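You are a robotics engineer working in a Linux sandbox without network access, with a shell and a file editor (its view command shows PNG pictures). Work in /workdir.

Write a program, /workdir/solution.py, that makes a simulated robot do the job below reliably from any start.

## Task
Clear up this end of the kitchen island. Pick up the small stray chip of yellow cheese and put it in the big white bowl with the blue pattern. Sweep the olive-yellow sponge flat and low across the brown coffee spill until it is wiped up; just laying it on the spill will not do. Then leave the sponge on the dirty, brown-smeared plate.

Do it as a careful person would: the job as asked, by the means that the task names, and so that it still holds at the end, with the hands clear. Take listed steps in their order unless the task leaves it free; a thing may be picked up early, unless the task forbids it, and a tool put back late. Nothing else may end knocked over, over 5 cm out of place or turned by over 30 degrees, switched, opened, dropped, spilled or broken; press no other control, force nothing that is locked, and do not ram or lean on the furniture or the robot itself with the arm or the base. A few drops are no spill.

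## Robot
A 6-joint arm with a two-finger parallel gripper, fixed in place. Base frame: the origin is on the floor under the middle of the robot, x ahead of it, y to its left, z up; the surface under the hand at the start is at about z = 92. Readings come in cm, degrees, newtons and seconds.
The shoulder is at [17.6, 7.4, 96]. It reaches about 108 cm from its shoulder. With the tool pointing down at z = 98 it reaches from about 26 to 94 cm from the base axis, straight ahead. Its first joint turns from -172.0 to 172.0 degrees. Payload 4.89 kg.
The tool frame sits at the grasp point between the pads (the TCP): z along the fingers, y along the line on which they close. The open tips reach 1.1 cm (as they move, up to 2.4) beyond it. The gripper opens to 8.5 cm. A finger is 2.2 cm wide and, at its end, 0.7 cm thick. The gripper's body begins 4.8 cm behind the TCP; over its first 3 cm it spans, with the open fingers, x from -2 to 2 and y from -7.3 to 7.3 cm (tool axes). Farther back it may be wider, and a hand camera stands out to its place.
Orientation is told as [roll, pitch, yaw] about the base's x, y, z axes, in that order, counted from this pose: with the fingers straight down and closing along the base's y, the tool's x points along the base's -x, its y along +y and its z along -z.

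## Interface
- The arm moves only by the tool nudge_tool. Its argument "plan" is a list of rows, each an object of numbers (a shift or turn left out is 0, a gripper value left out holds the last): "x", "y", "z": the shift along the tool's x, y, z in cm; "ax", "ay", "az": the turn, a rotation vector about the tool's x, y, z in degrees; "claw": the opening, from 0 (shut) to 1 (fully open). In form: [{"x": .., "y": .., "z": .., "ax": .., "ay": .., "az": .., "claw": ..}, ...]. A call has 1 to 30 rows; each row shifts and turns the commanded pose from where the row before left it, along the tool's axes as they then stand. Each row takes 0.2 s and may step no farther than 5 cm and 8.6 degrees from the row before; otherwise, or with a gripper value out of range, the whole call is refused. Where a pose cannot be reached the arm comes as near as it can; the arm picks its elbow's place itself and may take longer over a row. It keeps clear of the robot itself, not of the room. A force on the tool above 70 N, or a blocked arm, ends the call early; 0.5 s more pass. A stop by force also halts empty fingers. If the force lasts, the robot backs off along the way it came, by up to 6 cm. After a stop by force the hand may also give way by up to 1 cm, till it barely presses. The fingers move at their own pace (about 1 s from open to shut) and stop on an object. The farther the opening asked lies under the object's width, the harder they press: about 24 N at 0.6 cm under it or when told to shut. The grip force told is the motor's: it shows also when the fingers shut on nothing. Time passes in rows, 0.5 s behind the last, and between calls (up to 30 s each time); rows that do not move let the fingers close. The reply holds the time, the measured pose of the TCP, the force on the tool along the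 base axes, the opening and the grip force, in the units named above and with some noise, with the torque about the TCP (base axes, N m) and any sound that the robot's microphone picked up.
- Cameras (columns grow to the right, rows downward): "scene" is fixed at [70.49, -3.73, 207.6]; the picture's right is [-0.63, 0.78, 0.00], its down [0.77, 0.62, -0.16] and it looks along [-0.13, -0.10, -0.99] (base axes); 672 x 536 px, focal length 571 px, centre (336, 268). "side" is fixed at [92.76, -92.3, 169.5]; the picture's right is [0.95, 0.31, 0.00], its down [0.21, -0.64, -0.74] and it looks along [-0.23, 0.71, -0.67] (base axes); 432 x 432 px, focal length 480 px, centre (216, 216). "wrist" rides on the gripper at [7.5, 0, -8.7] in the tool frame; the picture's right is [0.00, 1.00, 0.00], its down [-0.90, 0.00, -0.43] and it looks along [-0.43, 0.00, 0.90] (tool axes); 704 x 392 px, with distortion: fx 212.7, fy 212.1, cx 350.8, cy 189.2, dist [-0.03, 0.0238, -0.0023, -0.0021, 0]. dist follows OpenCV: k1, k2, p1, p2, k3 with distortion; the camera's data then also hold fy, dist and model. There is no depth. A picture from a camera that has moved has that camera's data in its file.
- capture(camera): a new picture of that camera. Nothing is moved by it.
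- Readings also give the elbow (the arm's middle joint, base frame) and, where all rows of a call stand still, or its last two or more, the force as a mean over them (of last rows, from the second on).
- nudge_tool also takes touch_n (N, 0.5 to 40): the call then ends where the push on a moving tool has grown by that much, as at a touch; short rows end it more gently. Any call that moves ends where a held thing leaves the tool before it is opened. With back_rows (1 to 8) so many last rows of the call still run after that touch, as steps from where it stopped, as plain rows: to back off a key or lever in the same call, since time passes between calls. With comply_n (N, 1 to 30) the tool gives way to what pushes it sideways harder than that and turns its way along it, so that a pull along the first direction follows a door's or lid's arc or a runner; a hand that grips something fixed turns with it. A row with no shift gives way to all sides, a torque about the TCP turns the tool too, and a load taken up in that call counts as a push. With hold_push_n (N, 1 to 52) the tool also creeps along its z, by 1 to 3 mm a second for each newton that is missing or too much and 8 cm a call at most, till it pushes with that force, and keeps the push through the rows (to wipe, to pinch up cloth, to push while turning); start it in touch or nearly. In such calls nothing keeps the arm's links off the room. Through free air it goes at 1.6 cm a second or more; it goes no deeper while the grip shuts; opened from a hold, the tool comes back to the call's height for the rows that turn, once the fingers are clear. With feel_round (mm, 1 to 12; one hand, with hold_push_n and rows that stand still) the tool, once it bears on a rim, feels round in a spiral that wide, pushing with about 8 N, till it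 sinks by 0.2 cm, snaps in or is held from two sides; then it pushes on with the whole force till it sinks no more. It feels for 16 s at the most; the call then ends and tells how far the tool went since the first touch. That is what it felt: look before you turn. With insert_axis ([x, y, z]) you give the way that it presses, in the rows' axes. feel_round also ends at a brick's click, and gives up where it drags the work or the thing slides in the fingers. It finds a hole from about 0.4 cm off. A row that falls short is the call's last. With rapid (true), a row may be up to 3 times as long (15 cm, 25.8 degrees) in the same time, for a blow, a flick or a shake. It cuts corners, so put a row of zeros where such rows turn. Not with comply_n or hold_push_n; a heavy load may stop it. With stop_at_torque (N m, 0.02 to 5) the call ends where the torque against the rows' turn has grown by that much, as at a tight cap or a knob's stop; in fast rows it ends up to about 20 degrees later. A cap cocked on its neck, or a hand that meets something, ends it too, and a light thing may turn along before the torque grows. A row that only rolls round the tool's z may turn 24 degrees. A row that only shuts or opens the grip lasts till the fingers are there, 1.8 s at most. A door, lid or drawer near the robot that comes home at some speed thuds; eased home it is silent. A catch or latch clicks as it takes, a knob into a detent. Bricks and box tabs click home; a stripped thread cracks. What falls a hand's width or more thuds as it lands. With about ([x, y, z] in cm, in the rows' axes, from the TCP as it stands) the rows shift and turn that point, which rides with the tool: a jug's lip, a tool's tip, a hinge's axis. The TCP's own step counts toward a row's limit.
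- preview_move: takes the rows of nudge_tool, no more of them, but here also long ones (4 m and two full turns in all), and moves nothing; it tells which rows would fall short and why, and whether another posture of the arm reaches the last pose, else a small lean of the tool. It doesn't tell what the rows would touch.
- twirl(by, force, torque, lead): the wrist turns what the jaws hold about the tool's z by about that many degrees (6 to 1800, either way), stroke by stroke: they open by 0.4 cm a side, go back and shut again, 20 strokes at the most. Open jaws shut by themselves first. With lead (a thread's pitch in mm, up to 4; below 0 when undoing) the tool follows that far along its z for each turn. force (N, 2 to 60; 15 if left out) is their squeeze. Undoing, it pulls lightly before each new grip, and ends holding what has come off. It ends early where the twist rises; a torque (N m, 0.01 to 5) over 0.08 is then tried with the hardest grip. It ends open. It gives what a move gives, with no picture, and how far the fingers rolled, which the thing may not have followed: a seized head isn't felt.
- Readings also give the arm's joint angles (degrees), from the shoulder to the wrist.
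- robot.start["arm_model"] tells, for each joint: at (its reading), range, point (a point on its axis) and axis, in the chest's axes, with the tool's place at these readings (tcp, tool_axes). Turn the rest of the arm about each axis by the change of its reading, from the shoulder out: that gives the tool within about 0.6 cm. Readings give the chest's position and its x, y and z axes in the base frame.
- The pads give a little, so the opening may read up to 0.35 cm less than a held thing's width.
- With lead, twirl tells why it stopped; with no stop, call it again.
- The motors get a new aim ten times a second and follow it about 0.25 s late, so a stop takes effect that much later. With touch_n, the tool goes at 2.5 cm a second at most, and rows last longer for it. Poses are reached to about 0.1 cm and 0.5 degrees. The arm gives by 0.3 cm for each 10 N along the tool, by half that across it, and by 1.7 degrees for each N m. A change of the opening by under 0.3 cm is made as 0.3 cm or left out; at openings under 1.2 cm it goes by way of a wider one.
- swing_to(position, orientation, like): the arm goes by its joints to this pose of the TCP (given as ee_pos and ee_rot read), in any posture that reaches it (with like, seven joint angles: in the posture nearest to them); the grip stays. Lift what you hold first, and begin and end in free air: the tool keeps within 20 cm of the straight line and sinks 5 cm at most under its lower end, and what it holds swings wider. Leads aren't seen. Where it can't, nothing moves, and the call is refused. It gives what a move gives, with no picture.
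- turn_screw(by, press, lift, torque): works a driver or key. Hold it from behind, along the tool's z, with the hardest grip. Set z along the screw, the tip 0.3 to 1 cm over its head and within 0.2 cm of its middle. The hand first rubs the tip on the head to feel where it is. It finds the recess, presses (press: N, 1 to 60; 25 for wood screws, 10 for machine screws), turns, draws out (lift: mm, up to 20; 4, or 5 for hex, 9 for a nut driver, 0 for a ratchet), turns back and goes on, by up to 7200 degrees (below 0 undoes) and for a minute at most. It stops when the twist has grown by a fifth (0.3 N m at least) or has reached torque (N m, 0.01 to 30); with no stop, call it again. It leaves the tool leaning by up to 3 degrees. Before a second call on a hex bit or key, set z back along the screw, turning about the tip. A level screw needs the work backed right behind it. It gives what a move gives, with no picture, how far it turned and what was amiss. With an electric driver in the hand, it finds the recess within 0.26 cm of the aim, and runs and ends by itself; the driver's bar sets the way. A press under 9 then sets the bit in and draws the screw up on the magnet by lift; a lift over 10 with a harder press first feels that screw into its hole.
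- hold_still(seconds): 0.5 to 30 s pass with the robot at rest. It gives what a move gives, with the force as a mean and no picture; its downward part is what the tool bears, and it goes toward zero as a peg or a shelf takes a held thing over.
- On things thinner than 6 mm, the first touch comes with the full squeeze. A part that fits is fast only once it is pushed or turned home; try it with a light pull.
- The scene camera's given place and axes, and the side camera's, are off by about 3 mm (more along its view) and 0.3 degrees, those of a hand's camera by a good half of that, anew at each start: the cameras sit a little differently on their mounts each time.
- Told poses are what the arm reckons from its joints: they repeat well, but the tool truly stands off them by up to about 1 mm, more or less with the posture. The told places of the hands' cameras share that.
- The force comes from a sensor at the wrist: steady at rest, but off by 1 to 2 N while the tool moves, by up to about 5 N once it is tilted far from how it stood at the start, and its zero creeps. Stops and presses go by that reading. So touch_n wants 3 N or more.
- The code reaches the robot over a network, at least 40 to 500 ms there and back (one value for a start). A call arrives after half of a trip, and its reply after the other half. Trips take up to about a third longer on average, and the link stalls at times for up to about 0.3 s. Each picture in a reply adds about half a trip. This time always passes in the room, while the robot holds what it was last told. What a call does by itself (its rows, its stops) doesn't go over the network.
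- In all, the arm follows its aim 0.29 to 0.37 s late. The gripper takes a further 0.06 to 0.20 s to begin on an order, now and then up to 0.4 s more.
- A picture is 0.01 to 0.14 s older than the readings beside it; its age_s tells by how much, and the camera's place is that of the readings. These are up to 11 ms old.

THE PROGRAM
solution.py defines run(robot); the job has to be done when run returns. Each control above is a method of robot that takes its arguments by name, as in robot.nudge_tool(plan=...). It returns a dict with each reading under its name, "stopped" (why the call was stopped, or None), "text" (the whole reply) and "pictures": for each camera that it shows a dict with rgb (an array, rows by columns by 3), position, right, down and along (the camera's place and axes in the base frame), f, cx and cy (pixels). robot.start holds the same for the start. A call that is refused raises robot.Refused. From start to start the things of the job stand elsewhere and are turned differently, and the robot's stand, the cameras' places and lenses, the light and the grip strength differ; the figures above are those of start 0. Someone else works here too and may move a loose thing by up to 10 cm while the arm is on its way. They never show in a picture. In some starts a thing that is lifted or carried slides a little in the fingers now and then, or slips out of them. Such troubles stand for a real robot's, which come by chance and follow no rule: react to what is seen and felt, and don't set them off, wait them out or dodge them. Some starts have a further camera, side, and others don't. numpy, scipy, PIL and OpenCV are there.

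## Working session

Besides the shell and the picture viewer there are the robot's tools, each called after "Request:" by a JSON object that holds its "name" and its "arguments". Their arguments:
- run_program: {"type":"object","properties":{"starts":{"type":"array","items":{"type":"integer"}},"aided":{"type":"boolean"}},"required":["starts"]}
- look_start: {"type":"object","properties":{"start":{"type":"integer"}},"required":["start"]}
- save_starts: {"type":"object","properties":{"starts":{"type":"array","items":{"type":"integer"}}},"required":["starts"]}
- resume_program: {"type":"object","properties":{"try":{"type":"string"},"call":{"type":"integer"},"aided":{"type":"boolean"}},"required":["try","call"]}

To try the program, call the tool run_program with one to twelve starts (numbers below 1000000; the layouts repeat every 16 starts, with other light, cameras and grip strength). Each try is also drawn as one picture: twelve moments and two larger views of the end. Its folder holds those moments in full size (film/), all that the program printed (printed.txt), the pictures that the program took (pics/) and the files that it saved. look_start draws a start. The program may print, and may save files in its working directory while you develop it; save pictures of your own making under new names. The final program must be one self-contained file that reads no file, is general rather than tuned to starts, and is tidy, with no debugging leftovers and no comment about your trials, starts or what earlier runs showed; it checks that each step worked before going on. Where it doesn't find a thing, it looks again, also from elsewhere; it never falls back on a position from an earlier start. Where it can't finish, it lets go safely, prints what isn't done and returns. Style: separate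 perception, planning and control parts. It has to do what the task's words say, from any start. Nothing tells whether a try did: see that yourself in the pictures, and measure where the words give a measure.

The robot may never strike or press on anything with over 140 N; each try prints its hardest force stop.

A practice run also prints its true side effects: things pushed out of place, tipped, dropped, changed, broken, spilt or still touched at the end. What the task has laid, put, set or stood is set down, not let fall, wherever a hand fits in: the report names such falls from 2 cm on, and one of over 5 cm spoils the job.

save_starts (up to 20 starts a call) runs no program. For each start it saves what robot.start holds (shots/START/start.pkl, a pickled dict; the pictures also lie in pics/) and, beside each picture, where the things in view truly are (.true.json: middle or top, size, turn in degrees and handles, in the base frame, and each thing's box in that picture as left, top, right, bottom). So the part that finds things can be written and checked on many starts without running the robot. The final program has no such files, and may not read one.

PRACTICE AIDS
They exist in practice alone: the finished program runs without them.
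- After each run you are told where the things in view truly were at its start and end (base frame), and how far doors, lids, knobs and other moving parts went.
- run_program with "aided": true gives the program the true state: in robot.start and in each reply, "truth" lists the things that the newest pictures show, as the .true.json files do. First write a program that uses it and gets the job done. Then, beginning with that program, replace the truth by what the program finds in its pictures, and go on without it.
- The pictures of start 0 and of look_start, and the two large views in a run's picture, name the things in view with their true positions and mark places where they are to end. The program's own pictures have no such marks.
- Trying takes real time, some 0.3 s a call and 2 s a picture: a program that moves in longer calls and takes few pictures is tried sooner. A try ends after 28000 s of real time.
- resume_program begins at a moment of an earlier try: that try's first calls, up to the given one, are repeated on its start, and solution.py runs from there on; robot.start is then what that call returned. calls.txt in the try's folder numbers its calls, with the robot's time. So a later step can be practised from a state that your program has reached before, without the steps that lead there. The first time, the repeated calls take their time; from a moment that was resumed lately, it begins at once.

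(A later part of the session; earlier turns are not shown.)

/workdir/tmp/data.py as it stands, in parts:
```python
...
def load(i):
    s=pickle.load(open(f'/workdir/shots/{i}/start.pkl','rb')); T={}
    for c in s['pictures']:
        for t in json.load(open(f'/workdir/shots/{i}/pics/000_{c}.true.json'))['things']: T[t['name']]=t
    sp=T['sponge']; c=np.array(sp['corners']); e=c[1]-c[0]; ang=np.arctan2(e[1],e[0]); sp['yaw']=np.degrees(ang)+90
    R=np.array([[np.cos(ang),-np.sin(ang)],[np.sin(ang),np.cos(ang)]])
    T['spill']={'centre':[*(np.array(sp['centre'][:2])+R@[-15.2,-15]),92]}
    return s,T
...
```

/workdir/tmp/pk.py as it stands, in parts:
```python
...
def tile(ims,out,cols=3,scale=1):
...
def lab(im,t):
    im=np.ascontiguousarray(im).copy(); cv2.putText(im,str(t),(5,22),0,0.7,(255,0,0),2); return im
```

```bash
cd /workdir && cat dev/p4_control.py dev/harness.py
```

```text
# ------------------------------------------------------------------------------------------
# Control
# ------------------------------------------------------------------------------------------

ROW_SHIFT, ROW_TURN, ROWS_PER_CALL = 4.4, 7.8, 30
TOUCH_FORCE = 3.0
LOOK_Z = COUNTER_Z + 15     # the fingers pass over the bowl
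TRAVEL_Z = COUNTER_Z + 21   # and over the mugs
ATTEMPTS = 6


class Setback(Exception):
    """A step didn't go as planned; it may be tried again."""


def difference(start, end):
    """The shift and the rotation vector from one pose to another, in the first one's axes."""
    turn = Rotation.from_matrix(start.axes.T @ end.axes).as_rotvec(degrees=True)
    return start.to_tool(end.position), turn


class Arm:
    """Moves the tool, and keeps track of the commanded pose from which the rows count."""

    def __init__(self, robot):
        self.robot = robot
        self.kinematics = Kinematics(robot.start)
        self.reading = robot.start
        self.aim = self.measured

    @property
    def measured(self):
        turn = Rotation.from_euler("xyz", self.reading["ee_rot"], degrees=True).as_matrix()
        return Pose(np.array(self.reading["ee_pos"], float), turn @ hand_axes(180))

    def _send(self, poses, **options):
        """Takes the tool through the poses, one to a row; tells why it stopped, if it did."""
        rows = []
        for start, end in zip([self.aim] + poses, poses):
            values = np.concatenate(difference(start, end)).tolist()
            rows.append(dict(zip(("x", "y", "z", "ax", "ay", "az"), values)))
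        for first in range(0, len(rows), ROWS_PER_CALL):
            self.reading = self.robot.nudge_tool(plan=rows[first:first + ROWS_PER_CALL], **options)
            if self.reading["stopped"]:
                break
        self.aim = poses[-1]
        shift, turn = difference(self.aim, self.measured)
        if length(turn) > 1.2:
            self.aim = Pose(self.aim.position, self.measured.axes)
        if self.reading["stopped"] or length(shift) > 0.6:
            self.aim = Pose(self.measured.position, self.aim.axes)
        return self.reading["stopped"]

    def _spaced(self, path, pace):
        """Poses along path(0..1), a row apart, starting and ending gently."""
        parts = np.linspace(0, 1, 25)
        samples = [path(part) for part in parts]
        moves = [difference(a, b) for a, b in zip(samples, samples[1:])]
        rows = np.cumsum([0] + [max(length(shift) / pace, length(turn) / ROW_TURN, 1e-6)
                                for shift, turn in moves])
        count = int(np.ceil(rows[-1])) + 2
        steps = np.minimum(np.minimum(np.arange(count), np.arange(count)[::-1]) + 1, 3)
        return [path(part) for part in np.interp(np.cumsum(steps) / steps.sum() * rows[-1],
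                                                 rows, parts)]

    def _line(self, start, end, pace):
        shift, turn = difference(start, end)
        return self._spaced(lambda part: Pose(
            start.to_base(shift * part),
            start.axes @ Rotation.from_rotvec(turn * part, degrees=True).as_matrix()), pace)

    def _arc(self, start, end, pace):
        first, last = self.kinematics.posture(start), self.kinematics.posture(end)
        return self._spaced(lambda part: self.kinematics.pose(first + (last - first) * part), pace)

    def _follow(self, poses):
        stopped = self._send(poses)
        if stopped:
            raise Setback(stopped)

    def straight(self, *goals, pace=ROW_SHIFT):
        """Goes from goal to goal in straight lines, at so many cm a row."""
        self._follow([pose for start, end in zip((self.aim,) + goals, goals)
                      for pose in self._line(start, end, pace)])

    def travel(self, goal, height):
        """Goes up to this height, across and down to the goal."""
        stations = [self.aim]
        for pose in (self.aim, goal):
            if pose.position[2] < height - 0.3:
                stations.append(self.kinematics.drawn_in(pose.at(height)))
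        stations.append(goal)
        self._follow([pose for start, end in zip(stations, stations[1:])
                      for pose in self._arc(start, end, ROW_SHIFT)])
        if length(self.measured.position - goal.position) > 2:
            raise Setback("the arm fell short of its goal")

    def feel_toward(self, goal, force=TOUCH_FORCE):
        """Goes slowly toward the goal until it touches; tells how far short it stayed."""
        self._send(self._line(self.aim, goal, pace=0.4), touch_n=force)
        return length(self.measured.position - goal.position)

    def settle(self):
        """Takes out what lies between the commanded and the measured pose, in free air."""
        goal = self.aim
        self.reading = self.robot.hold_still(seconds=0.5)
        shift, turn = difference(goal, self.measured)
        if length(shift) > 0.15 or length(turn) > 0.7:
            self.aim = self.measured
            self.straight(goal)

    def set_gap(self, gap):
        self.reading = self.robot.nudge_tool(plan=[{"claw": gap / FULL_GAP}])

    def grips(self, least_gap):
        return self.reading["finger_gap"] > least_gap and self.reading["finger_force"] > 1.5


class Job:
    """The steps of the job; each one looks before it acts and checks what it did."""

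    def __init__(self, robot):
        self.robot = robot
        self.arm = Arm(robot)
        self.kinematics = self.arm.kinematics
        self.layout = Layout()
        self.fixed_cameras = [name for name in robot.start["pictures"] if name != "wrist"]
        self.work_middle = None
        self.held = None    # the name of the thing in the hand
        self.load = None    # its outline in the tool's axes

    # Looking

    def view(self, camera):
        return View(self.robot.capture(camera=camera)["pictures"][camera])

    def sight(self, name, view):
        if name in ("cheese", "sponge"):
            size = CHEESE_SIZE if name == "cheese" else SPONGE_SIZE
            return find_block(view, size, self.layout.floor_z)
        return {"bowl": find_bowl, "plate": find_plate, "spill": find_spill}[name](view)

    def note(self, name, views):
        """Enters the thing in the layout if these views show it, and tells whether they do."""
        found = [seen for seen in (self.sight(name, view) for view in views) if seen]
        if found:
            self.layout[name] = most_trusted(found)
        return bool(found)

    def survey(self):
        views = {name: View(picture) for name, picture in self.robot.start["pictures"].items()}
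        self.work_middle = views["scene"].on_plane(views["scene"].centre, COUNTER_Z)
        for name in ("bowl", "plate", "spill", "sponge", "cheese"):
            self.note(name, views.values())

    def all_views(self):
        return [self.view(camera) for camera in ["wrist"] + self.fixed_cameras]

    def search(self, name):
        """Looks for a thing with all cameras, from here and then from other places."""
        if self.note(name, self.all_views()):
            return
        self.layout.pop(name, None)
        for pose in plan_search(self.kinematics, self.work_middle):
            self.arm.travel(pose, TRAVEL_Z)
            if self.note(name, self.all_views()):
                return
        raise Setback(f"the {name} is nowhere to be seen")

    def look_closely(self, name, viewpoint, height, tolerance):
        """Goes to viewpoint(place) until the hand's camera finds the thing at that place."""
        if name not in self.layout:
            self.search(name)
        for _ in range(4):
            expected = self.layout[name].xy
            self.arm.travel(viewpoint(expected), height)
            view = self.view("wrist")
            if not self.note(name, [view]):
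                self.search(name)
            elif length(self.layout[name].xy - expected) < tolerance:
                return view
        raise Setback(f"the {name} doesn't show from close by")

    def look_down_on(self, name):
        far = length(self.layout[name].xy - self.arm.aim.position[:2]) > 25 \
            if name in self.layout else True
        return self.look_closely(name, lambda xy: plan_view(self.kinematics, xy, LOOK_Z),
                                 TRAVEL_Z if far else LOOK_Z, tolerance=3.0)

    # Handling

    def check_unmoved(self, name):
        block, seen = self.layout[name], self.sight(name, self.view("wrist"))
        if seen is None or length(seen.xy - block.xy) > 0.8:
            raise Setback(f"the {name} no longer lies where it was")

    def pick_up(self, name, grip):
        view = self.look_down_on(name)
        for neighbour in ("bowl", "plate"):
            self.note(neighbour, [view])
        block = self.layout[name]
        grasp = plan_grasp(self.kinematics, self.layout, name, grip)
        if grasp is None:
            raise Setback(f"the {name} is out of reach")
        self.arm.set_gap(grip.open_gap)
        self.arm.travel(grasp.shifted(-HOVER * grasp.axes[:, 2]), LOOK_Z)
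        self.arm.settle()
        self.check_unmoved(name)
        if self.arm.feel_toward(grasp) > 0.5:
            raise Setback(f"the fingers met something on the way down to the {name}")
        self.check_unmoved(name)
        self.arm.set_gap(grip.shut_gap)
        if not self.arm.grips(grip.shut_gap - 0.5):
            raise Setback(f"the fingers missed the {name}")
        self.held = name
        self.load = grasp.to_tool(block_outline(block, self.layout.floor_z(block.xy)))
        del self.layout[name]
        self.arm.straight(grasp.shifted(-HOVER * grasp.axes[:, 2]), pace=2.0)
        self.check_held()

    def check_held(self):
        if not self.arm.grips(1.6):
            raise Setback(f"the {self.held} slipped out of the fingers")

    def release(self, gap):
        self.layout[self.held] = Sighting(self.arm.aim.to_base(self.load.mean(axis=0))[:2], 1.0)
        self.held = None
        self.arm.set_gap(gap)

    def recover(self):
        """Brings the hand into free air after a setback, and notes whether it lost its load."""
        self.arm.reading = self.robot.hold_still(seconds=0.5)
        if self.held and not self.arm.grips(1.6):
            self.release(self.arm.reading["finger_gap"] + 1.0)
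        if self.arm.aim.position[2] < LOOK_Z:
            self.arm.travel(self.kinematics.drawn_in(self.arm.aim.at(LOOK_Z)), COUNTER_Z)

    # The steps

    def cheese_is_in_bowl(self):
        return length(self.layout["cheese"].xy - self.layout["bowl"].xy) < BOWL.radius - 3

    def put_cheese_in_bowl(self):
        if "bowl" not in self.layout:
            self.search("bowl")
        if not self.held:
            self.pick_up("cheese", CHEESE_GRIP)

        def over_bowl(xy):
            return plan_into_bowl(self.kinematics, xy, self.load)[0]

        self.look_closely("bowl", over_bowl, COUNTER_Z + 14, tolerance=2.0)
        high, low = plan_into_bowl(self.kinematics, self.layout["bowl"].xy, self.load)
        self.arm.straight(high)
        self.arm.settle()
        self.check_held()
        short = self.arm.feel_toward(low.shifted(-0.4 * UP))
        print("short", short)
        self.check_held()
        self.view("wrist")
        self.release(self.arm.reading["finger_gap"] + 1.0)
        self.arm.straight(high, pace=2.0)
        self.arm.set_gap(FULL_GAP)
        self.search("cheese")
        if not self.cheese_is_in_bowl():
            raise Setback("the cheese isn't in the bowl")

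    def wipe_spill(self):
        if not self.held:
            self.pick_up("sponge", SPONGE_GRIP)
        carry_z = COUNTER_Z + 9

        def beside_spill(xy):
            return plan_view(self.kinematics, xy, COUNTER_Z + 14, beside=2.5)

        view = self.look_closely("spill", beside_spill, carry_z, tolerance=3.0)
        self.note("plate", [view])
        strokes = plan_wipe(self.kinematics, self.layout, self.layout["spill"].outline,
                            self.load, self.arm.aim)
        first = strokes[0][0]
        self.arm.travel(first.shifted(2.0 * UP), carry_z)
        self.arm.feel_toward(first.shifted(-0.5 * UP))
        z = self.arm.measured.position[2] - 0.4
        print("wipe z", z, len(strokes))
        ends = [pose.at(z) for start, end in strokes for pose in (start, end, start)]
        self.arm.straight(*ends, pace=1.5)
        self.view("wrist")
        self.arm.straight(*ends, pace=1.5)
        self.arm.travel(beside_spill(self.layout["spill"].xy), carry_z)
        self.check_held()
        self.view("wrist")

    def leave_sponge_on_plate(self):
        if not self.held:
            self.pick_up("sponge", SPONGE_GRIP)
        carry_z = COUNTER_Z + 9

        def beside_plate(xy):
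            return plan_view(self.kinematics, xy, COUNTER_Z + 16, beside=-1.0)

        self.look_closely("plate", beside_plate, carry_z, tolerance=4.0)
        axes = self.arm.aim.axes
        low = Pose(at_height(self.layout["plate"].xy, PLATE.surface_z(0) + self.load[:, 2].max()),
                   axes)
        self.arm.travel(low.shifted(3.0 * UP), carry_z)
        self.view("wrist")
        self.arm.feel_toward(low.shifted(-0.5 * UP))
        self.check_held()
        self.release(SPONGE_GRIP.open_gap)
        self.look_down_on("sponge")

    def attempt(self, step):
        for _ in range(ATTEMPTS):
            try:
                step()
                return True
            except Setback as setback:
                print(f"Setback: {setback}")
                self.recover()
        return False

    def run(self):
        self.survey()
        for step in (self.put_cheese_in_bowl, self.wipe_spill, self.leave_sponge_on_plate):
            print(step.__name__, self.attempt(step))
        self.arm.travel(self.kinematics.drawn_in(self.arm.aim.at(TRAVEL_Z + 5)), COUNTER_Z)


def run(robot):
    Job(robot).run()


# ---- development harness ----
import pickle, sys
np.set_printoptions(precision=2, suppress=True, linewidth=200)
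TN = {'cheese': 'hard cheese', 'sponge': 'sponge', 'bowl': 'patterned bowl', 'plate': 'supper plate'}
class Tap:
    def __init__(s, robot):
        s.r = robot; s.start = robot.start; s.Refused = robot.Refused; s.n = 0; s.log = []; s.last = robot.start; s.T = {}
        if NO_SIDE:
            s.start = dict(robot.start); s.start['pictures'] = {k: v for k, v in robot.start['pictures'].items() if k != 'side'}
        s.see(robot.start)
    def see(s, r):
        for t in r.get('truth') or []:
            o = s.T.get(t['name'])
            if o and t['name'] in TN.values() and length(np.array(o['centre']) - t['centre']) > 0.5 and VERBOSE: print('   truth', t['name'], o['centre'], '->', t['centre'], t.get('tilt', ''))
            s.T[t['name']] = t
    def __getattr__(s, name):
        def call(**kw):
            r = getattr(s.r, name)(**kw); s.n += 1
            if name == 'capture':
                s.see(r)
                s.log.append(dict(n=s.n, cam=kw['camera'], pic=r['pictures'][kw['camera']], truth=r.get('truth'), known=dict(s.T), pose=(s.last['ee_pos'], s.last['ee_rot']), gap=s.last['finger_gap'], stack=[f for f in stack()]))
            elif 'ee_pos' in r:
                s.last = r
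                if VERBOSE or r['stopped']: print(s.n, stack()[-2:], len(kw.get('plan', [])), 't', r['time_s'], r['ee_pos'], r['ee_rot'], 'F', r['ft_force'], 'gap', r['finger_gap'], r['finger_force'], 'q', r['joint angles'][3], r['joint angles'][6], (r['stopped'] or '')[:70], r.get('sound', r.get('heard', '')))
            return r
        return call
def stack():
    f = sys._getframe(2); out = []
    while f and f.f_code.co_name != 'run':
        if not f.f_code.co_name.startswith(('_', '<')): out.append(f.f_code.co_name)
        f = f.f_back
    return out[::-1]
_sight = Job.sight
def sight(self, name, view, *a, **k):
    seen = _sight(self, name, view, *a, **k); t = self.robot.T.get(TN.get(name))
    if t and (USE_TRUTH or VERBOSE):
        xy = np.array(t['centre'][:2]); yaw = t.get('yaw', 0)
        if name == 'sponge':
            c = np.array(t['corners'])[:, :2]; e = max((c[1] - c[0], c[2] - c[1]), key=length); yaw = bearing(e)
        if seen is None: print('   sight', name, 'none') if view.focal[0] < 300 else 0
        else: print('   sight', name, int(view.focal[0]), 'err', seen.xy - xy, 'dyaw %.1f' % ((seen.yaw - yaw + 45) % 90 - 45) if seen.size else '', seen.size or '', 'doubt %.2f' % seen.doubt)
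        if USE_TRUTH: return Sighting(xy, 0.1, yaw, {'cheese': CHEESE_SIZE, 'sponge': SPONGE_SIZE}.get(name))
    return seen
Job.sight = sight
def run(robot):
    tap = Tap(robot)
    try: Job(tap).run()
    finally: pickle.dump(tap.log, open('log.pkl', 'wb'))
```

```bash
cd /workdir && cat tmp/evalp.py tmp/data.py tmp/pk.py && cat runs/008_start0/printed.txt | head -120
```

```text
import sys,time; sys.path.insert(0,'tmp')
from data import *
exec(open('dev/p1_head.py').read()+open('dev/p2_perception.py').read())
np.set_printoptions(precision=2,suppress=True,linewidth=200)
F={'hard cheese':lambda v:find_block(v,CHEESE_SIZE),'sponge':lambda v:find_block(v,SPONGE_SIZE),'patterned bowl':find_bowl,'supper plate':find_plate,'spill':find_spill}
E={};t0=time.time()
for i in range(int(sys.argv[1]),int(sys.argv[2])):
    s,T=load(i)
    for c,p in s['pictures'].items():
        v=View(p)
        for n,f in F.items():
            r=f(v); k=(n,c)
            if r is None:
                E.setdefault(k,[]).append(np.nan)
                if c!='wrist': print('miss',i,c,n)
                continue
            e=length(r.xy-T[n]['centre'][:2]); E.setdefault(k,[]).append(e)
            if e>(1.8 if n!='spill' else 4): print('WRONG',i,c,n,r.xy,T[n]['centre'],round(r.doubt,2),r.size)
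for k,e in sorted(E.items()): print(k,'found',np.mean(~np.isnan(e)).round(2),np.nanpercentile(e,[50,90,100]))
print(time.time()-t0)
import pickle,json,numpy as np,cv2
def load(i):
    s=pickle.load(open(f'/workdir/shots/{i}/start.pkl','rb')); T={}
    for c in s['pictures']:
        for t in json.load(open(f'/workdir/shots/{i}/pics/000_{c}.true.json'))['things']: T[t['name']]=t
    sp=T['sponge']; c=np.array(sp['corners']); e=c[1]-c[0]; ang=np.arctan2(e[1],e[0]); sp['yaw']=np.degrees(ang)+90
    R=np.array([[np.cos(ang),-np.sin(ang)],[np.sin(ang),np.cos(ang)]])
    T['spill']={'centre':[*(np.array(sp['centre'][:2])+R@[-15.2,-15]),92]}
    return s,T
def proj(p,P):
    d=np.asarray(P,float)-p['position']; z=d@p['along']; x=d@p['right']/z; y=d@p['down']/z
    if 'dist' in p:
        k1,k2,p1,p2,k3=p['dist']; r=x*x+y*y; g=1+k1*r+k2*r*r
        x,y=x*g+2*p1*x*y+p2*(r+2*x*x),y*g+p1*(r+2*y*y)+2*p2*x*y
    return np.stack([p['cx']+p['f']*x,p['cy']+p.get('fy',p['f'])*y],-1)
import pickle,sys,numpy as np,cv2
from PIL import Image
def tile(ims,out,cols=3,scale=1):
    h=max(i.shape[0] for i in ims);w=max(i.shape[1] for i in ims)
    rows=(len(ims)+cols-1)//cols
    M=np.zeros((rows*h,cols*w,3),np.uint8)
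    for k,i in enumerate(ims):
        if i.ndim==2: i=np.dstack([i]*3)
        M[k//cols*h:k//cols*h+i.shape[0],k%cols*w:k%cols*w+i.shape[1]]=i
    M=cv2.resize(M,None,fx=scale,fy=scale,interpolation=cv2.INTER_AREA if scale<1 else cv2.INTER_CUBIC)
    Image.fromarray(M).save(out)
def pic(run,name,cam='wrist'):
    return pickle.load(open(f'{run}/{name}.pkl','rb'))[cam]['pictures'][cam]
def lab(im,t):
    im=np.ascontiguousarray(im).copy(); cv2.putText(im,str(t),(5,22),0,0.7,(255,0,0),2); return im
   sight bowl 570 err [0.4  0.58]   doubt 0.30
   sight bowl 212 err [ 0.75 -0.44]   doubt 1.61
   sight bowl 479 err [0.23 0.06]   doubt 0.43
   sight plate 570 err [0.45 0.53]   doubt 0.24
   sight plate 212 err [0.3  0.01]   doubt 0.35
   sight plate 479 err [0.53 0.26]   doubt 0.62
   sight sponge 570 err [0.49 0.5 ] dyaw 1.5 (8.6, 5.6, 3.2) doubt 0.24
   sight sponge 212 err [0.38 0.04] dyaw 0.0 (8.6, 5.6, 3.2) doubt 0.86
   sight sponge 479 err [0.43 0.17] dyaw 0.0 (8.6, 5.6, 3.2) doubt 0.55
   sight cheese 570 err [0.62 0.82] dyaw -0.5 (2.4, 2.0, 2.6) doubt 0.34
   sight cheese none
   sight cheese 479 err [0.45 0.08] dyaw 1.0 (2.4, 2.0, 2.6) doubt 0.29
1 ['look_closely', 'travel'] 23 t 6.3 [67.06, -54.57, 106.98] [-0.1, 0.3, -127.3] F [-0.3, 0.1, 0.6] gap 8.51 0.0 q 28.9 76.0  
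   sight cheese 212 err [ 0.03 -0.27] dyaw 1.0 (2.4, 2.0, 2.6) doubt 0.16
   sight bowl 212 err [-28.2  -30.87]   doubt 3.79
   sight plate none
3 ['pick_up', 'set_gap'] 1 t 8.1 [67.06, -54.56, 107.0] [0.0, 0.3, -127.3] F [0.0, -0.4, 0.1] gap 5.24 0.0 q 29.0 76.0  
4 ['pick_up', 'travel'] 9 t 10.6 [74.97, -52.83, 99.72] [-0.2, 0.0, -133.2] F [0.1, 0.1, 0.0] gap 5.24 0.1 q 16.2 86.8  
5 ['pick_up', 'settle'] 0 t 11.7 [74.97, -52.83, 99.73] [-0.1, 0.0, -133.2] F [0.2, 0.2, 0.3] gap 5.24 0.0 q 16.3 86.8  
   sight cheese 212 err [ 0.14 -0.1 ] dyaw -0.5 (2.4, 2.0, 2.6) doubt 0.11
7 ['pick_up', 'feel_toward'] 15 t 15.5 [74.97, -52.84, 94.86] [-0.1, 0.0, -133.1] F [-0.6, 0.0, 0.5] gap 5.24 0.1 q 27.6 86.8  
   sight cheese 212 err [ 0.   -0.21] dyaw -0.5 (2.6, 2.4, 2.0) doubt 0.16
9 ['pick_up', 'set_gap'] 1 t 17.1 [74.98, -52.84, 94.87] [-0.1, 0.0, -133.1] F [-0.2, 0.0, 0.3] gap 2.36 24.2 q 27.6 86.8  
10 ['pick_up', 'straight'] 5 t 18.8 [75.01, -52.83, 99.79] [-0.2, 0.0, -133.1] F [-0.2, 0.2, -0.2] gap 2.36 24.6 q 15.6 86.8  
11 ['look_closely', 'travel'] 15 t 22.9 [83.05, -31.08, 107.04] [-0.1, -0.1, 161.8] F [0.7, -0.3, 0.0] gap 2.36 23.6 q 22.0 166.9  
   truth hard cheese [75.0, -52.8, 93.0] -> [83.1, -31.1, 105.2] 0
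   sight bowl 212 err [-0.08 -0.2 ]   doubt 0.62
13 ['put_cheese_in_bowl', 'straight'] 3 t 24.9 [83.05, -31.1, 107.06] [0.0, 0.0, 161.8] F [0.0, -0.2, 0.2] gap 2.36 23.8 q 22.1 166.9  
14 ['put_cheese_in_bowl', 'settle'] 0 t 26.0 [83.05, -31.09, 107.06] [0.0, 0.0, 161.8] F [0.1, -0.3, 0.3] gap 2.36 23.9 q 22.1 166.9  
15 ['put_cheese_in_bowl', 'feel_toward'] 30 t 32.7 [86.08, -32.14, 96.04] [0.0, 0.0, 161.8] F [0.1, -0.1, 0.2] gap 2.36 23.6 q 29.2 167.4  
16 ['put_cheese_in_bowl', 'feel_toward'] 4 t 34.0 [86.23, -32.15, 95.49] [0.0, 0.0, 161.8] F [-0.1, 0.1, 0.8] gap 2.36 23.7 q 29.5 167.4 stopped in row 4: the force on the tool changed by as much as was aske 
short 0.521304846080665
   truth hard cheese [83.1, -31.1, 105.2] -> [86.2, -32.1, 93.6] 0
18 ['release', 'set_gap'] 1 t 35.2 [86.23, -32.15, 95.49] [0.0, 0.0, 161.8] F [0.3, 0.2, 0.2] gap 3.34 0.0 q 29.4 167.4  
19 ['put_cheese_in_bowl', 'straight'] 8 t 37.5 [83.01, -31.06, 106.94] [0.0, 0.0, 161.8] F [0.0, 0.1, 0.0] gap 3.34 0.0 q 22.9 166.9  
20 ['put_cheese_in_bowl', 'set_gap'] 1 t 39.2 [83.01, -31.06, 106.93] [0.0, 0.0, 161.8] F [0.0, 0.3, -0.3] gap 8.51 0.1 q 22.9 166.9  
   sight cheese 212 err [-0.26 -0.25] dyaw 0.0 (2.6, 2.4, 2.0) doubt 0.27
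   sight cheese 479 err [0.14 0.19] dyaw -1.5 (2.6, 2.4, 2.0) doubt 1.43
put_cheese_in_bowl True
24 ['look_closely', 'travel'] 24 t 45.0 [64.39, -12.43, 106.96] [-0.1, 0.0, -94.9] F [-0.2, -0.1, 0.5] gap 8.51 0.1 q 86.3 69.9  
   sight sponge 212 err [ 0.17 -0.24] dyaw 0.0 (8.6, 5.6, 3.2) doubt 0.13
   sight bowl 212 err [-24.44   2.23]   doubt 3.91
   sight plate 212 err [ 0.11 -0.32]   doubt 1.01
26 ['pick_up', 'set_gap'] 1 t 46.7 [64.39, -12.43, 106.97] [0.0, 0.0, -94.9] F [-0.2, 0.4, 0.4] gap 7.45 0.1 q 86.3 69.9  
27 ['pick_up', 'travel'] 8 t 49.0 [65.07, -4.93, 100.28] [-0.1, -0.1, -90.1] F [-0.3, -0.3, 0.0] gap 7.45 0.0 q 94.3 72.4  
28 ['pick_up', 'settle'] 0 t 50.0 [65.06, -4.93, 100.31] [-0.1, -0.1, -90.1] F [-0.3, 0.3, 0.1] gap 7.45 0.0 q 94.3 72.4  
   sight sponge 212 err [ 0.19 -0.05] dyaw 0.0 (8.6, 5.6, 3.2) doubt 0.14
30 ['pick_up', 'feel_toward'] 15 t 53.8 [65.05, -4.94, 95.28] [-0.1, -0.1, -90.1] F [-0.2, -0.2, 0.2] gap 7.45 0.0 q 98.8 72.4  
   sight sponge 212 err [0.19 0.02] dyaw 0.0 (8.6, 5.6, 3.2) doubt 0.13
32 ['pick_up', 'set_gap'] 1 t 56.4 [65.04, -4.98, 95.43] [0.0, 0.1, -90.1] F [0.2, 0.2, 3.4] gap 4.33 5.8 q 98.7 72.2  
33 ['pick_up', 'straight'] 5 t 58.1 [65.01, -4.98, 100.24] [-0.1, 0.1, -90.1] F [-0.1, 0.0, -0.7] gap 4.26 4.4 q 94.4 72.2  
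34 ['look_closely', 'travel'] 12 t 61.2 [46.23, -28.21, 106.02] [0.1, 0.0, -113.3] F [0.1, 0.1, -0.7] gap 4.26 5.0 q 103.7 62.4  
   truth sponge [65.0, -5.0, 93.6] -> [46.2, -28.3, 103.8] 
   sight plate none
36 ['wipe_spill', 'travel'] 8 t 64.0 [41.23, -21.64, 97.25] [0.0, 0.0, -90.0] F [-0.1, -0.2, 0.6] gap 4.26 4.8 q 123.7 39.5  
37 ['wipe_spill', 'feel_toward'] 9 t 66.2 [41.24, -21.64, 95.66] [0.1, 0.0, -90.0] F [0.2, 0.2, 1.3] gap 4.29 5.2 q 125.3 39.5 stopped in row 8: the force on the tool changed by as much as was aske 
wipe z 95.25999999999999 2
38 ['wipe_spill', 'straight'] 30 t 72.9 [41.84, -21.72, 95.36] [0.3, -0.1, -90.0] F [1.8, -0.1, 3.6] gap 4.29 5.9 q 125.1 40.0  
39 ['wipe_spill', 'straight'] 30 t 79.6 [45.6, -18.45, 95.39] [0.3, 0.0, -90.0] F [2.0, -0.3, 2.8] gap 4.29 5.5 q 122.7 47.0  
40 ['wipe_spill', 'straight'] 4 t 81.1 [41.35, -18.5, 95.36] [0.3, -0.1, -90.0] F [2.1, -0.3, 3.6] gap 4.29 6.2 q 127.7 42.6  
   truth sponge [46.2, -28.3, 103.8] -> [41.5, -18.6, 93.6] 
42 ['wipe_spill', 'straight'] 30 t 87.9 [44.21, -21.76, 95.37] [0.3, 0.0, -90.0] F [1.9, -0.3, 3.1] gap 4.29 5.7 q 122.3 42.4  
43 ['wipe_spill', 'straight'] 30 t 94.6 [48.42, -18.49, 95.36] [0.4, 0.0, -90.0] F [2.1, -0.5, 3.1] gap 4.29 6.0 q 119.2 49.5  
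44 ['wipe_spill', 'straight'] 6 t 96.5 [41.33, -18.53, 95.4] [0.3, -0.1, -89.9] F [1.9, -0.1, 3.1] gap 4.29 5.9 q 127.6 42.5  
45 ['wipe_spill', 'travel'] 10 t 99.2 [45.6, -28.9, 105.95] [0.1, 0.1, -114.3] F [-0.2, -0.2, -0.4] gap 4.26 4.9 q 103.9 62.2  
   truth sponge [41.5, -18.6, 93.6] -> [45.6, -29.0, 103.8] 
wipe_spill True
47 ['look_closely', 'travel'] 8 t 101.6 [45.4, -5.43, 107.97] [-0.1, 0.0, -88.7] F [-0.1, -0.3, -0.1] gap 4.26 5.1 q 112.5 61.2  
   truth sponge [45.6, -29.0, 103.8] -> [45.4, -5.5, 105.8] 
   sight plate 212 err [ 0.27 -0.31]   doubt 0.48
49 ['leave_sponge_on_plate', 'travel'] 8 t 104.2 [45.25, 1.07, 99.14] [-0.1, 0.1, -88.7] F [-0.3, 0.1, 0.2] gap 4.26 4.4 q 124.1 70.3  
   truth sponge [45.4, -5.5, 105.8] -> [45.2, 1.0, 97.0] 
51 ['leave_sponge_on_plate', 'feel_toward'] 11 t 106.9 [45.24, 1.09, 96.48] [-0.1, 0.1, -88.7] F [-0.4, -0.3, 1.5] gap 4.29 5.6 q 127.0 70.3 stopped in row 10: the force on the tool changed by as much as was ask 
52 ['release', 'set_gap'] 1 t 108.4 [45.24, 1.09, 96.49] [-0.1, 0.1, -88.7] F [-0.4, 0.1, 0.2] gap 7.49 0.0 q 127.0 70.3  
53 ['look_closely', 'travel'] 9 t 110.9 [45.42, -6.47, 107.06] [-0.1, 0.2, -88.7] F [0.2, 0.1, 0.6] gap 7.49 0.1 q 113.5 59.7  
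   truth sponge [45.2, 1.0, 97.0] -> [45.2, 1.0, 94.5] 
   sight sponge 212 err [ 0.19 -0.21] dyaw 0.2 (8.6, 5.6, 3.2) doubt 0.41
leave_sponge_on_plate True
55 ['travel'] 5 t 112.7 [45.38, -6.43, 118.04] [-0.1, 0.0, -88.7] F [-0.1, -0.1, -0.5] gap 7.49 0.1 q 97.6 59.8  
```

View /workdir/runs/008_start0/film.png

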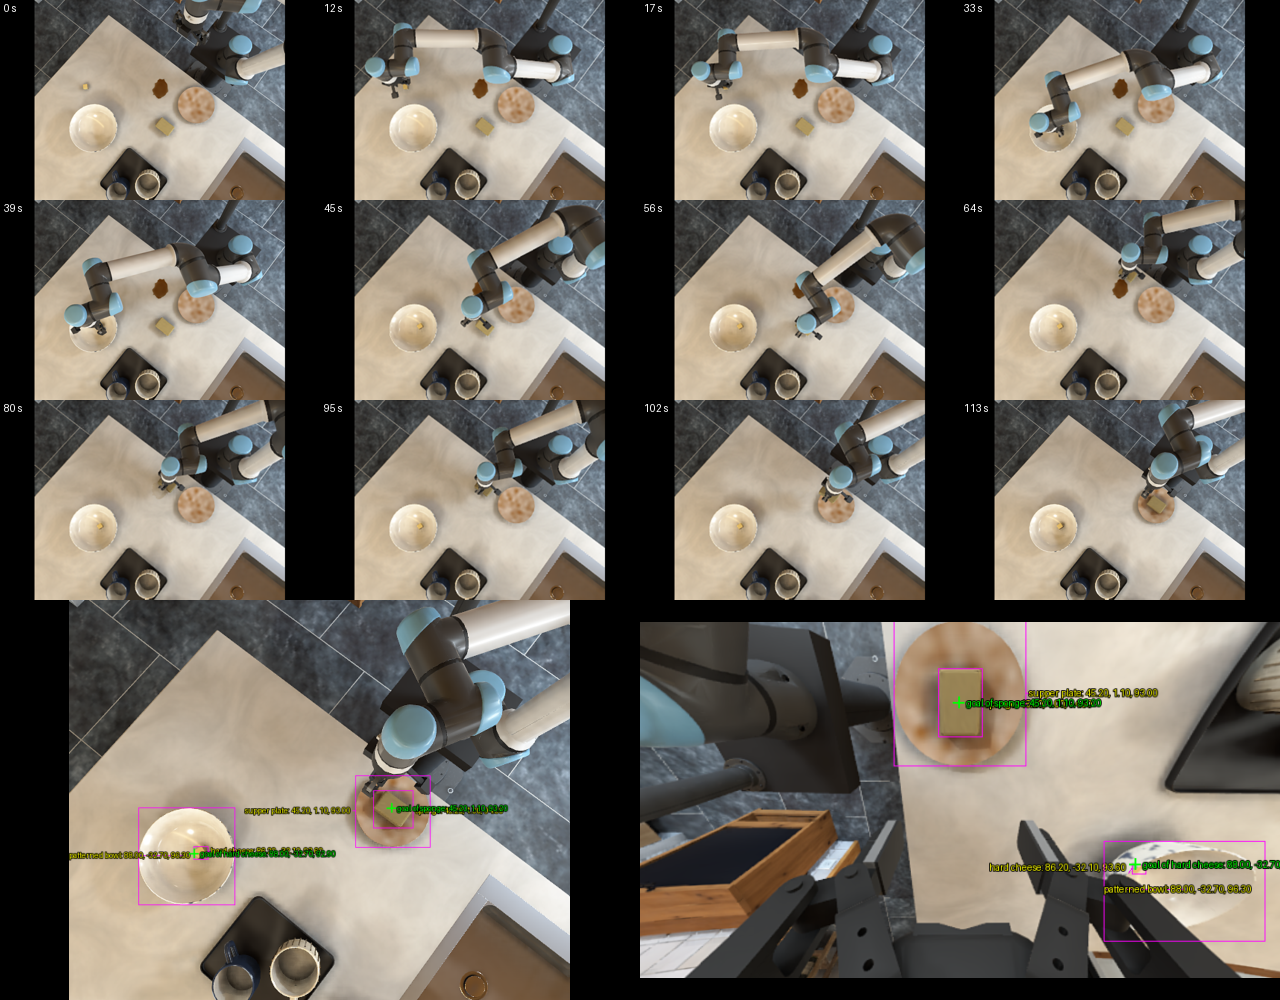

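```bash
cd /workdir && cat > tmp/showlog.py <<'E'
import sys; sys.path.insert(0,'tmp')
from pk import *
run=sys.argv[1]; cam=sys.argv[2] if len(sys.argv)>2 else 'wrist'
L=pickle.load(open(f'runs/{run}/log.pkl','rb'))
sel=[int(a) for a in sys.argv[3:]]
ims=[lab(e['pic']['rgb'],f"{e['n']} {e['stack'][-2] if len(e['stack'])>1 else ''}") for e in L if (e['cam']==cam or cam=='all') and (not sel or e['n'] in sel)]
cols=4 if len(ims)>9 else 3 if len(ims)>4 else 2
tile(ims,'tmp/a.png',cols=cols,scale=min(1,1500/(cols*max(i.shape[1] for i in ims))))
E
python3 tmp/showlog.py 008_start12; cp tmp/a.png tmp/b.png; python3 tmp/showlog.py 008_start7; grep -h "sight" runs/008_start{12,4,7}/printed.txt
```

```text
   sight bowl 510 err [0.29 0.4 ]   doubt 0.44
   sight bowl 212 err [-0.1   0.35]   doubt 9.56
   sight bowl 323 err [1.03 0.37]   doubt 0.80
   sight plate 510 err [0.59 0.75]   doubt 0.51
   sight plate none
   sight plate 323 err [ 0.58 -0.03]   doubt 0.52
   sight sponge 510 err [0.54 0.4 ] dyaw -1.0 (8.6, 5.6, 3.2) doubt 0.40
   sight sponge 212 err [-0.33 -0.09] dyaw 2.0 (8.6, 5.6, 3.2) doubt 1.17
   sight sponge 323 err [ 0.42 -0.2 ] dyaw 3.5 (8.6, 5.6, 3.2) doubt 0.52
   sight cheese 510 err [0.23 0.35] dyaw -6.0 (2.6, 2.4, 2.0) doubt 0.37
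   sight cheese 212 err [-0.06 -0.  ] dyaw 6.0 (2.6, 2.4, 2.0) doubt 0.42
   sight cheese 323 err [0.84 0.03] dyaw -28.5 (2.6, 2.4, 2.0) doubt 0.80
   sight cheese 212 err [-0.06  0.06] dyaw 0.0 (2.6, 2.4, 2.0) doubt 0.14
   sight bowl 212 err [-65.18  40.73]   doubt 6.12
   sight plate none
   sight cheese 212 err [0.14 0.14] dyaw 0.0 (2.4, 2.0, 2.6) doubt 0.12
   sight cheese 212 err [0.04 0.05] dyaw 0.0 (2.6, 2.4, 2.0) doubt 0.17
   sight bowl 212 err [-0.21  0.07]   doubt 0.28
   sight cheese 212 err [-0.13  0.01] dyaw 2.5 (2.6, 2.4, 2.0) doubt 0.18
   sight cheese 323 err [0.65 0.01] dyaw -11.0 (2.6, 2.4, 2.0) doubt 2.94
   sight sponge 212 err [-0.05 -0.04] dyaw 0.5 (8.6, 5.6, 3.2) doubt 0.13
   sight bowl 212 err [-9.31 39.7 ]   doubt 3.12
   sight plate none
   sight sponge 212 err [0.15 0.08] dyaw 0.5 (8.6, 5.6, 3.2) doubt 0.15
   sight sponge 212 err [0.21 0.14] dyaw 0.5 (8.6, 5.6, 3.2) doubt 0.16
   sight plate none
   sight plate 212 err [-0.1  -0.09]   doubt 0.51
   sight sponge 212 err [-0.09 -0.05] dyaw 0.2 (8.6, 5.6, 3.2) doubt 0.44
   sight bowl 555 err [0.63 0.04]   doubt 0.30
   sight bowl 212 err [-6.32 29.86]   doubt 2.93
   sight bowl 397 err [ 0.14 -0.24]   doubt 0.43
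   sight plate 555 err [0.13 0.24]   doubt 0.25
   sight plate 212 err [-0.32 -0.44]   doubt 0.28
   sight plate 397 err [ 0.14 -0.04]   doubt 0.48
   sight sponge 555 err [0.25 0.31] dyaw 1.5 (8.6, 5.6, 3.2) doubt 0.26
   sight sponge 212 err [-0.51 -0.34] dyaw 0.0 (8.6, 5.6, 3.2) doubt 0.79
   sight sponge 397 err [ 0.18 -0.12] dyaw -1.5 (8.6, 5.6, 3.2) doubt 0.52
   sight cheese 212 err [-0.42 -0.76] dyaw -7.0 (2.6, 2.4, 2.0) doubt 0.64
   sight cheese 397 err [ 0.43 -0.14] dyaw -10.0 (2.4, 2.0, 2.6) doubt 0.41
   sight cheese 212 err [-0.02  0.32] dyaw -1.0 (2.6, 2.4, 2.0) doubt 0.14
   sight bowl 212 err [-66.73  -9.35]   doubt 2.07
   sight plate none
   sight cheese none
   sight cheese none
   sight bowl 212 err [0.38 0.17]   doubt 0.37
   sight cheese 212 err [0.03 0.06] dyaw -1.0 (2.6, 2.4, 2.0) doubt 0.21
   sight cheese 397 err [ 0.08 -0.07] dyaw -8.5 (2.6, 2.4, 2.0) doubt 1.73
   sight sponge 212 err [-0.21  0.22] dyaw 1.5 (8.6, 5.6, 3.2) doubt 0.14
   sight bowl 212 err [-31.04  12.19]   doubt 2.08
   sight plate 212 err [-0.54 -0.11]   doubt 0.54
   sight sponge 212 err [-0.24  0.38] dyaw 0.0 (8.6, 5.6, 3.2) doubt 0.15
   sight sponge 212 err [-0.23  0.4 ] dyaw 0.0 (8.6, 5.6, 3.2) doubt 0.14
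   sight plate none
   sight plate 212 err [-0.29  0.25]   doubt 0.55
   sight sponge 212 err [-0.22  0.29] dyaw -0.2 (8.6, 5.6, 3.2) doubt 0.40
   sight bowl 493 err [-0.63  0.28]   doubt 0.33
   sight bowl 212 err [-42.33  51.49]   doubt 2.34
   sight bowl 382 err [-0.5  -0.35]   doubt 1.24
   sight plate 493 err [-0.58  0.23]   doubt 0.44
   sight plate 212 err [0.22 0.19]   doubt 0.79
   sight plate 382 err [-0.45 -0.4 ]   doubt 0.33
   sight sponge 493 err [-0.61  0.19] dyaw 1.5 (8.6, 5.6, 3.2) doubt 0.37
   sight sponge none
   sight sponge 382 err [-0.32 -0.2 ] dyaw 0.0 (8.6, 5.6, 3.2) doubt 0.54
   sight cheese 493 err [-0.57  0.06] dyaw 2.5 (2.4, 2.0, 2.6) doubt 0.26
   sight cheese 212 err [ 0.12 -0.09] dyaw 8.5 (2.6, 2.4, 2.0) doubt 0.65
   sight cheese 382 err [-0.49 -0.1 ] dyaw -6.5 (2.6, 2.4, 2.0) doubt 0.84
   sight cheese 212 err [-0.08 -0.07] dyaw 1.0 (2.6, 2.4, 2.0) doubt 0.14
   sight bowl 212 err [-38.55 -17.98]   doubt 2.89
   sight plate none
   sight cheese 212 err [-0.03  0.2 ] dyaw 1.0 (2.4, 2.0, 2.6) doubt 0.11
   sight cheese 212 err [-0.   -0.02] dyaw 1.0 (2.6, 2.4, 2.0) doubt 0.17
   sight bowl 212 err [-0.05 -0.04]   doubt 0.28
   sight cheese 212 err [-0.15  0.04] dyaw 0.0 (2.6, 2.4, 2.0) doubt 0.15
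   sight cheese 493 err [-0.55  0.23] dyaw 3.0 (2.6, 2.0, 2.4) doubt 0.85
   sight sponge 212 err [ 0.03 -0.1 ] dyaw 0.0 (8.6, 5.6, 3.2) doubt 0.13
   sight bowl 212 err [-36.24   7.64]   doubt 3.51
   sight plate none
   sight sponge 212 err [0.04 0.08] dyaw 0.0 (8.6, 5.6, 3.2) doubt 0.13
   sight sponge 212 err [0.02 0.14] dyaw 0.0 (8.6, 5.6, 3.2) doubt 0.15
   sight plate none
   sight plate 212 err [ 0.13 -0.2 ]   doubt 0.55
   sight sponge 212 err [-0.03 -0.1 ] dyaw 0.4 (8.6, 5.6, 3.2) doubt 0.42
```

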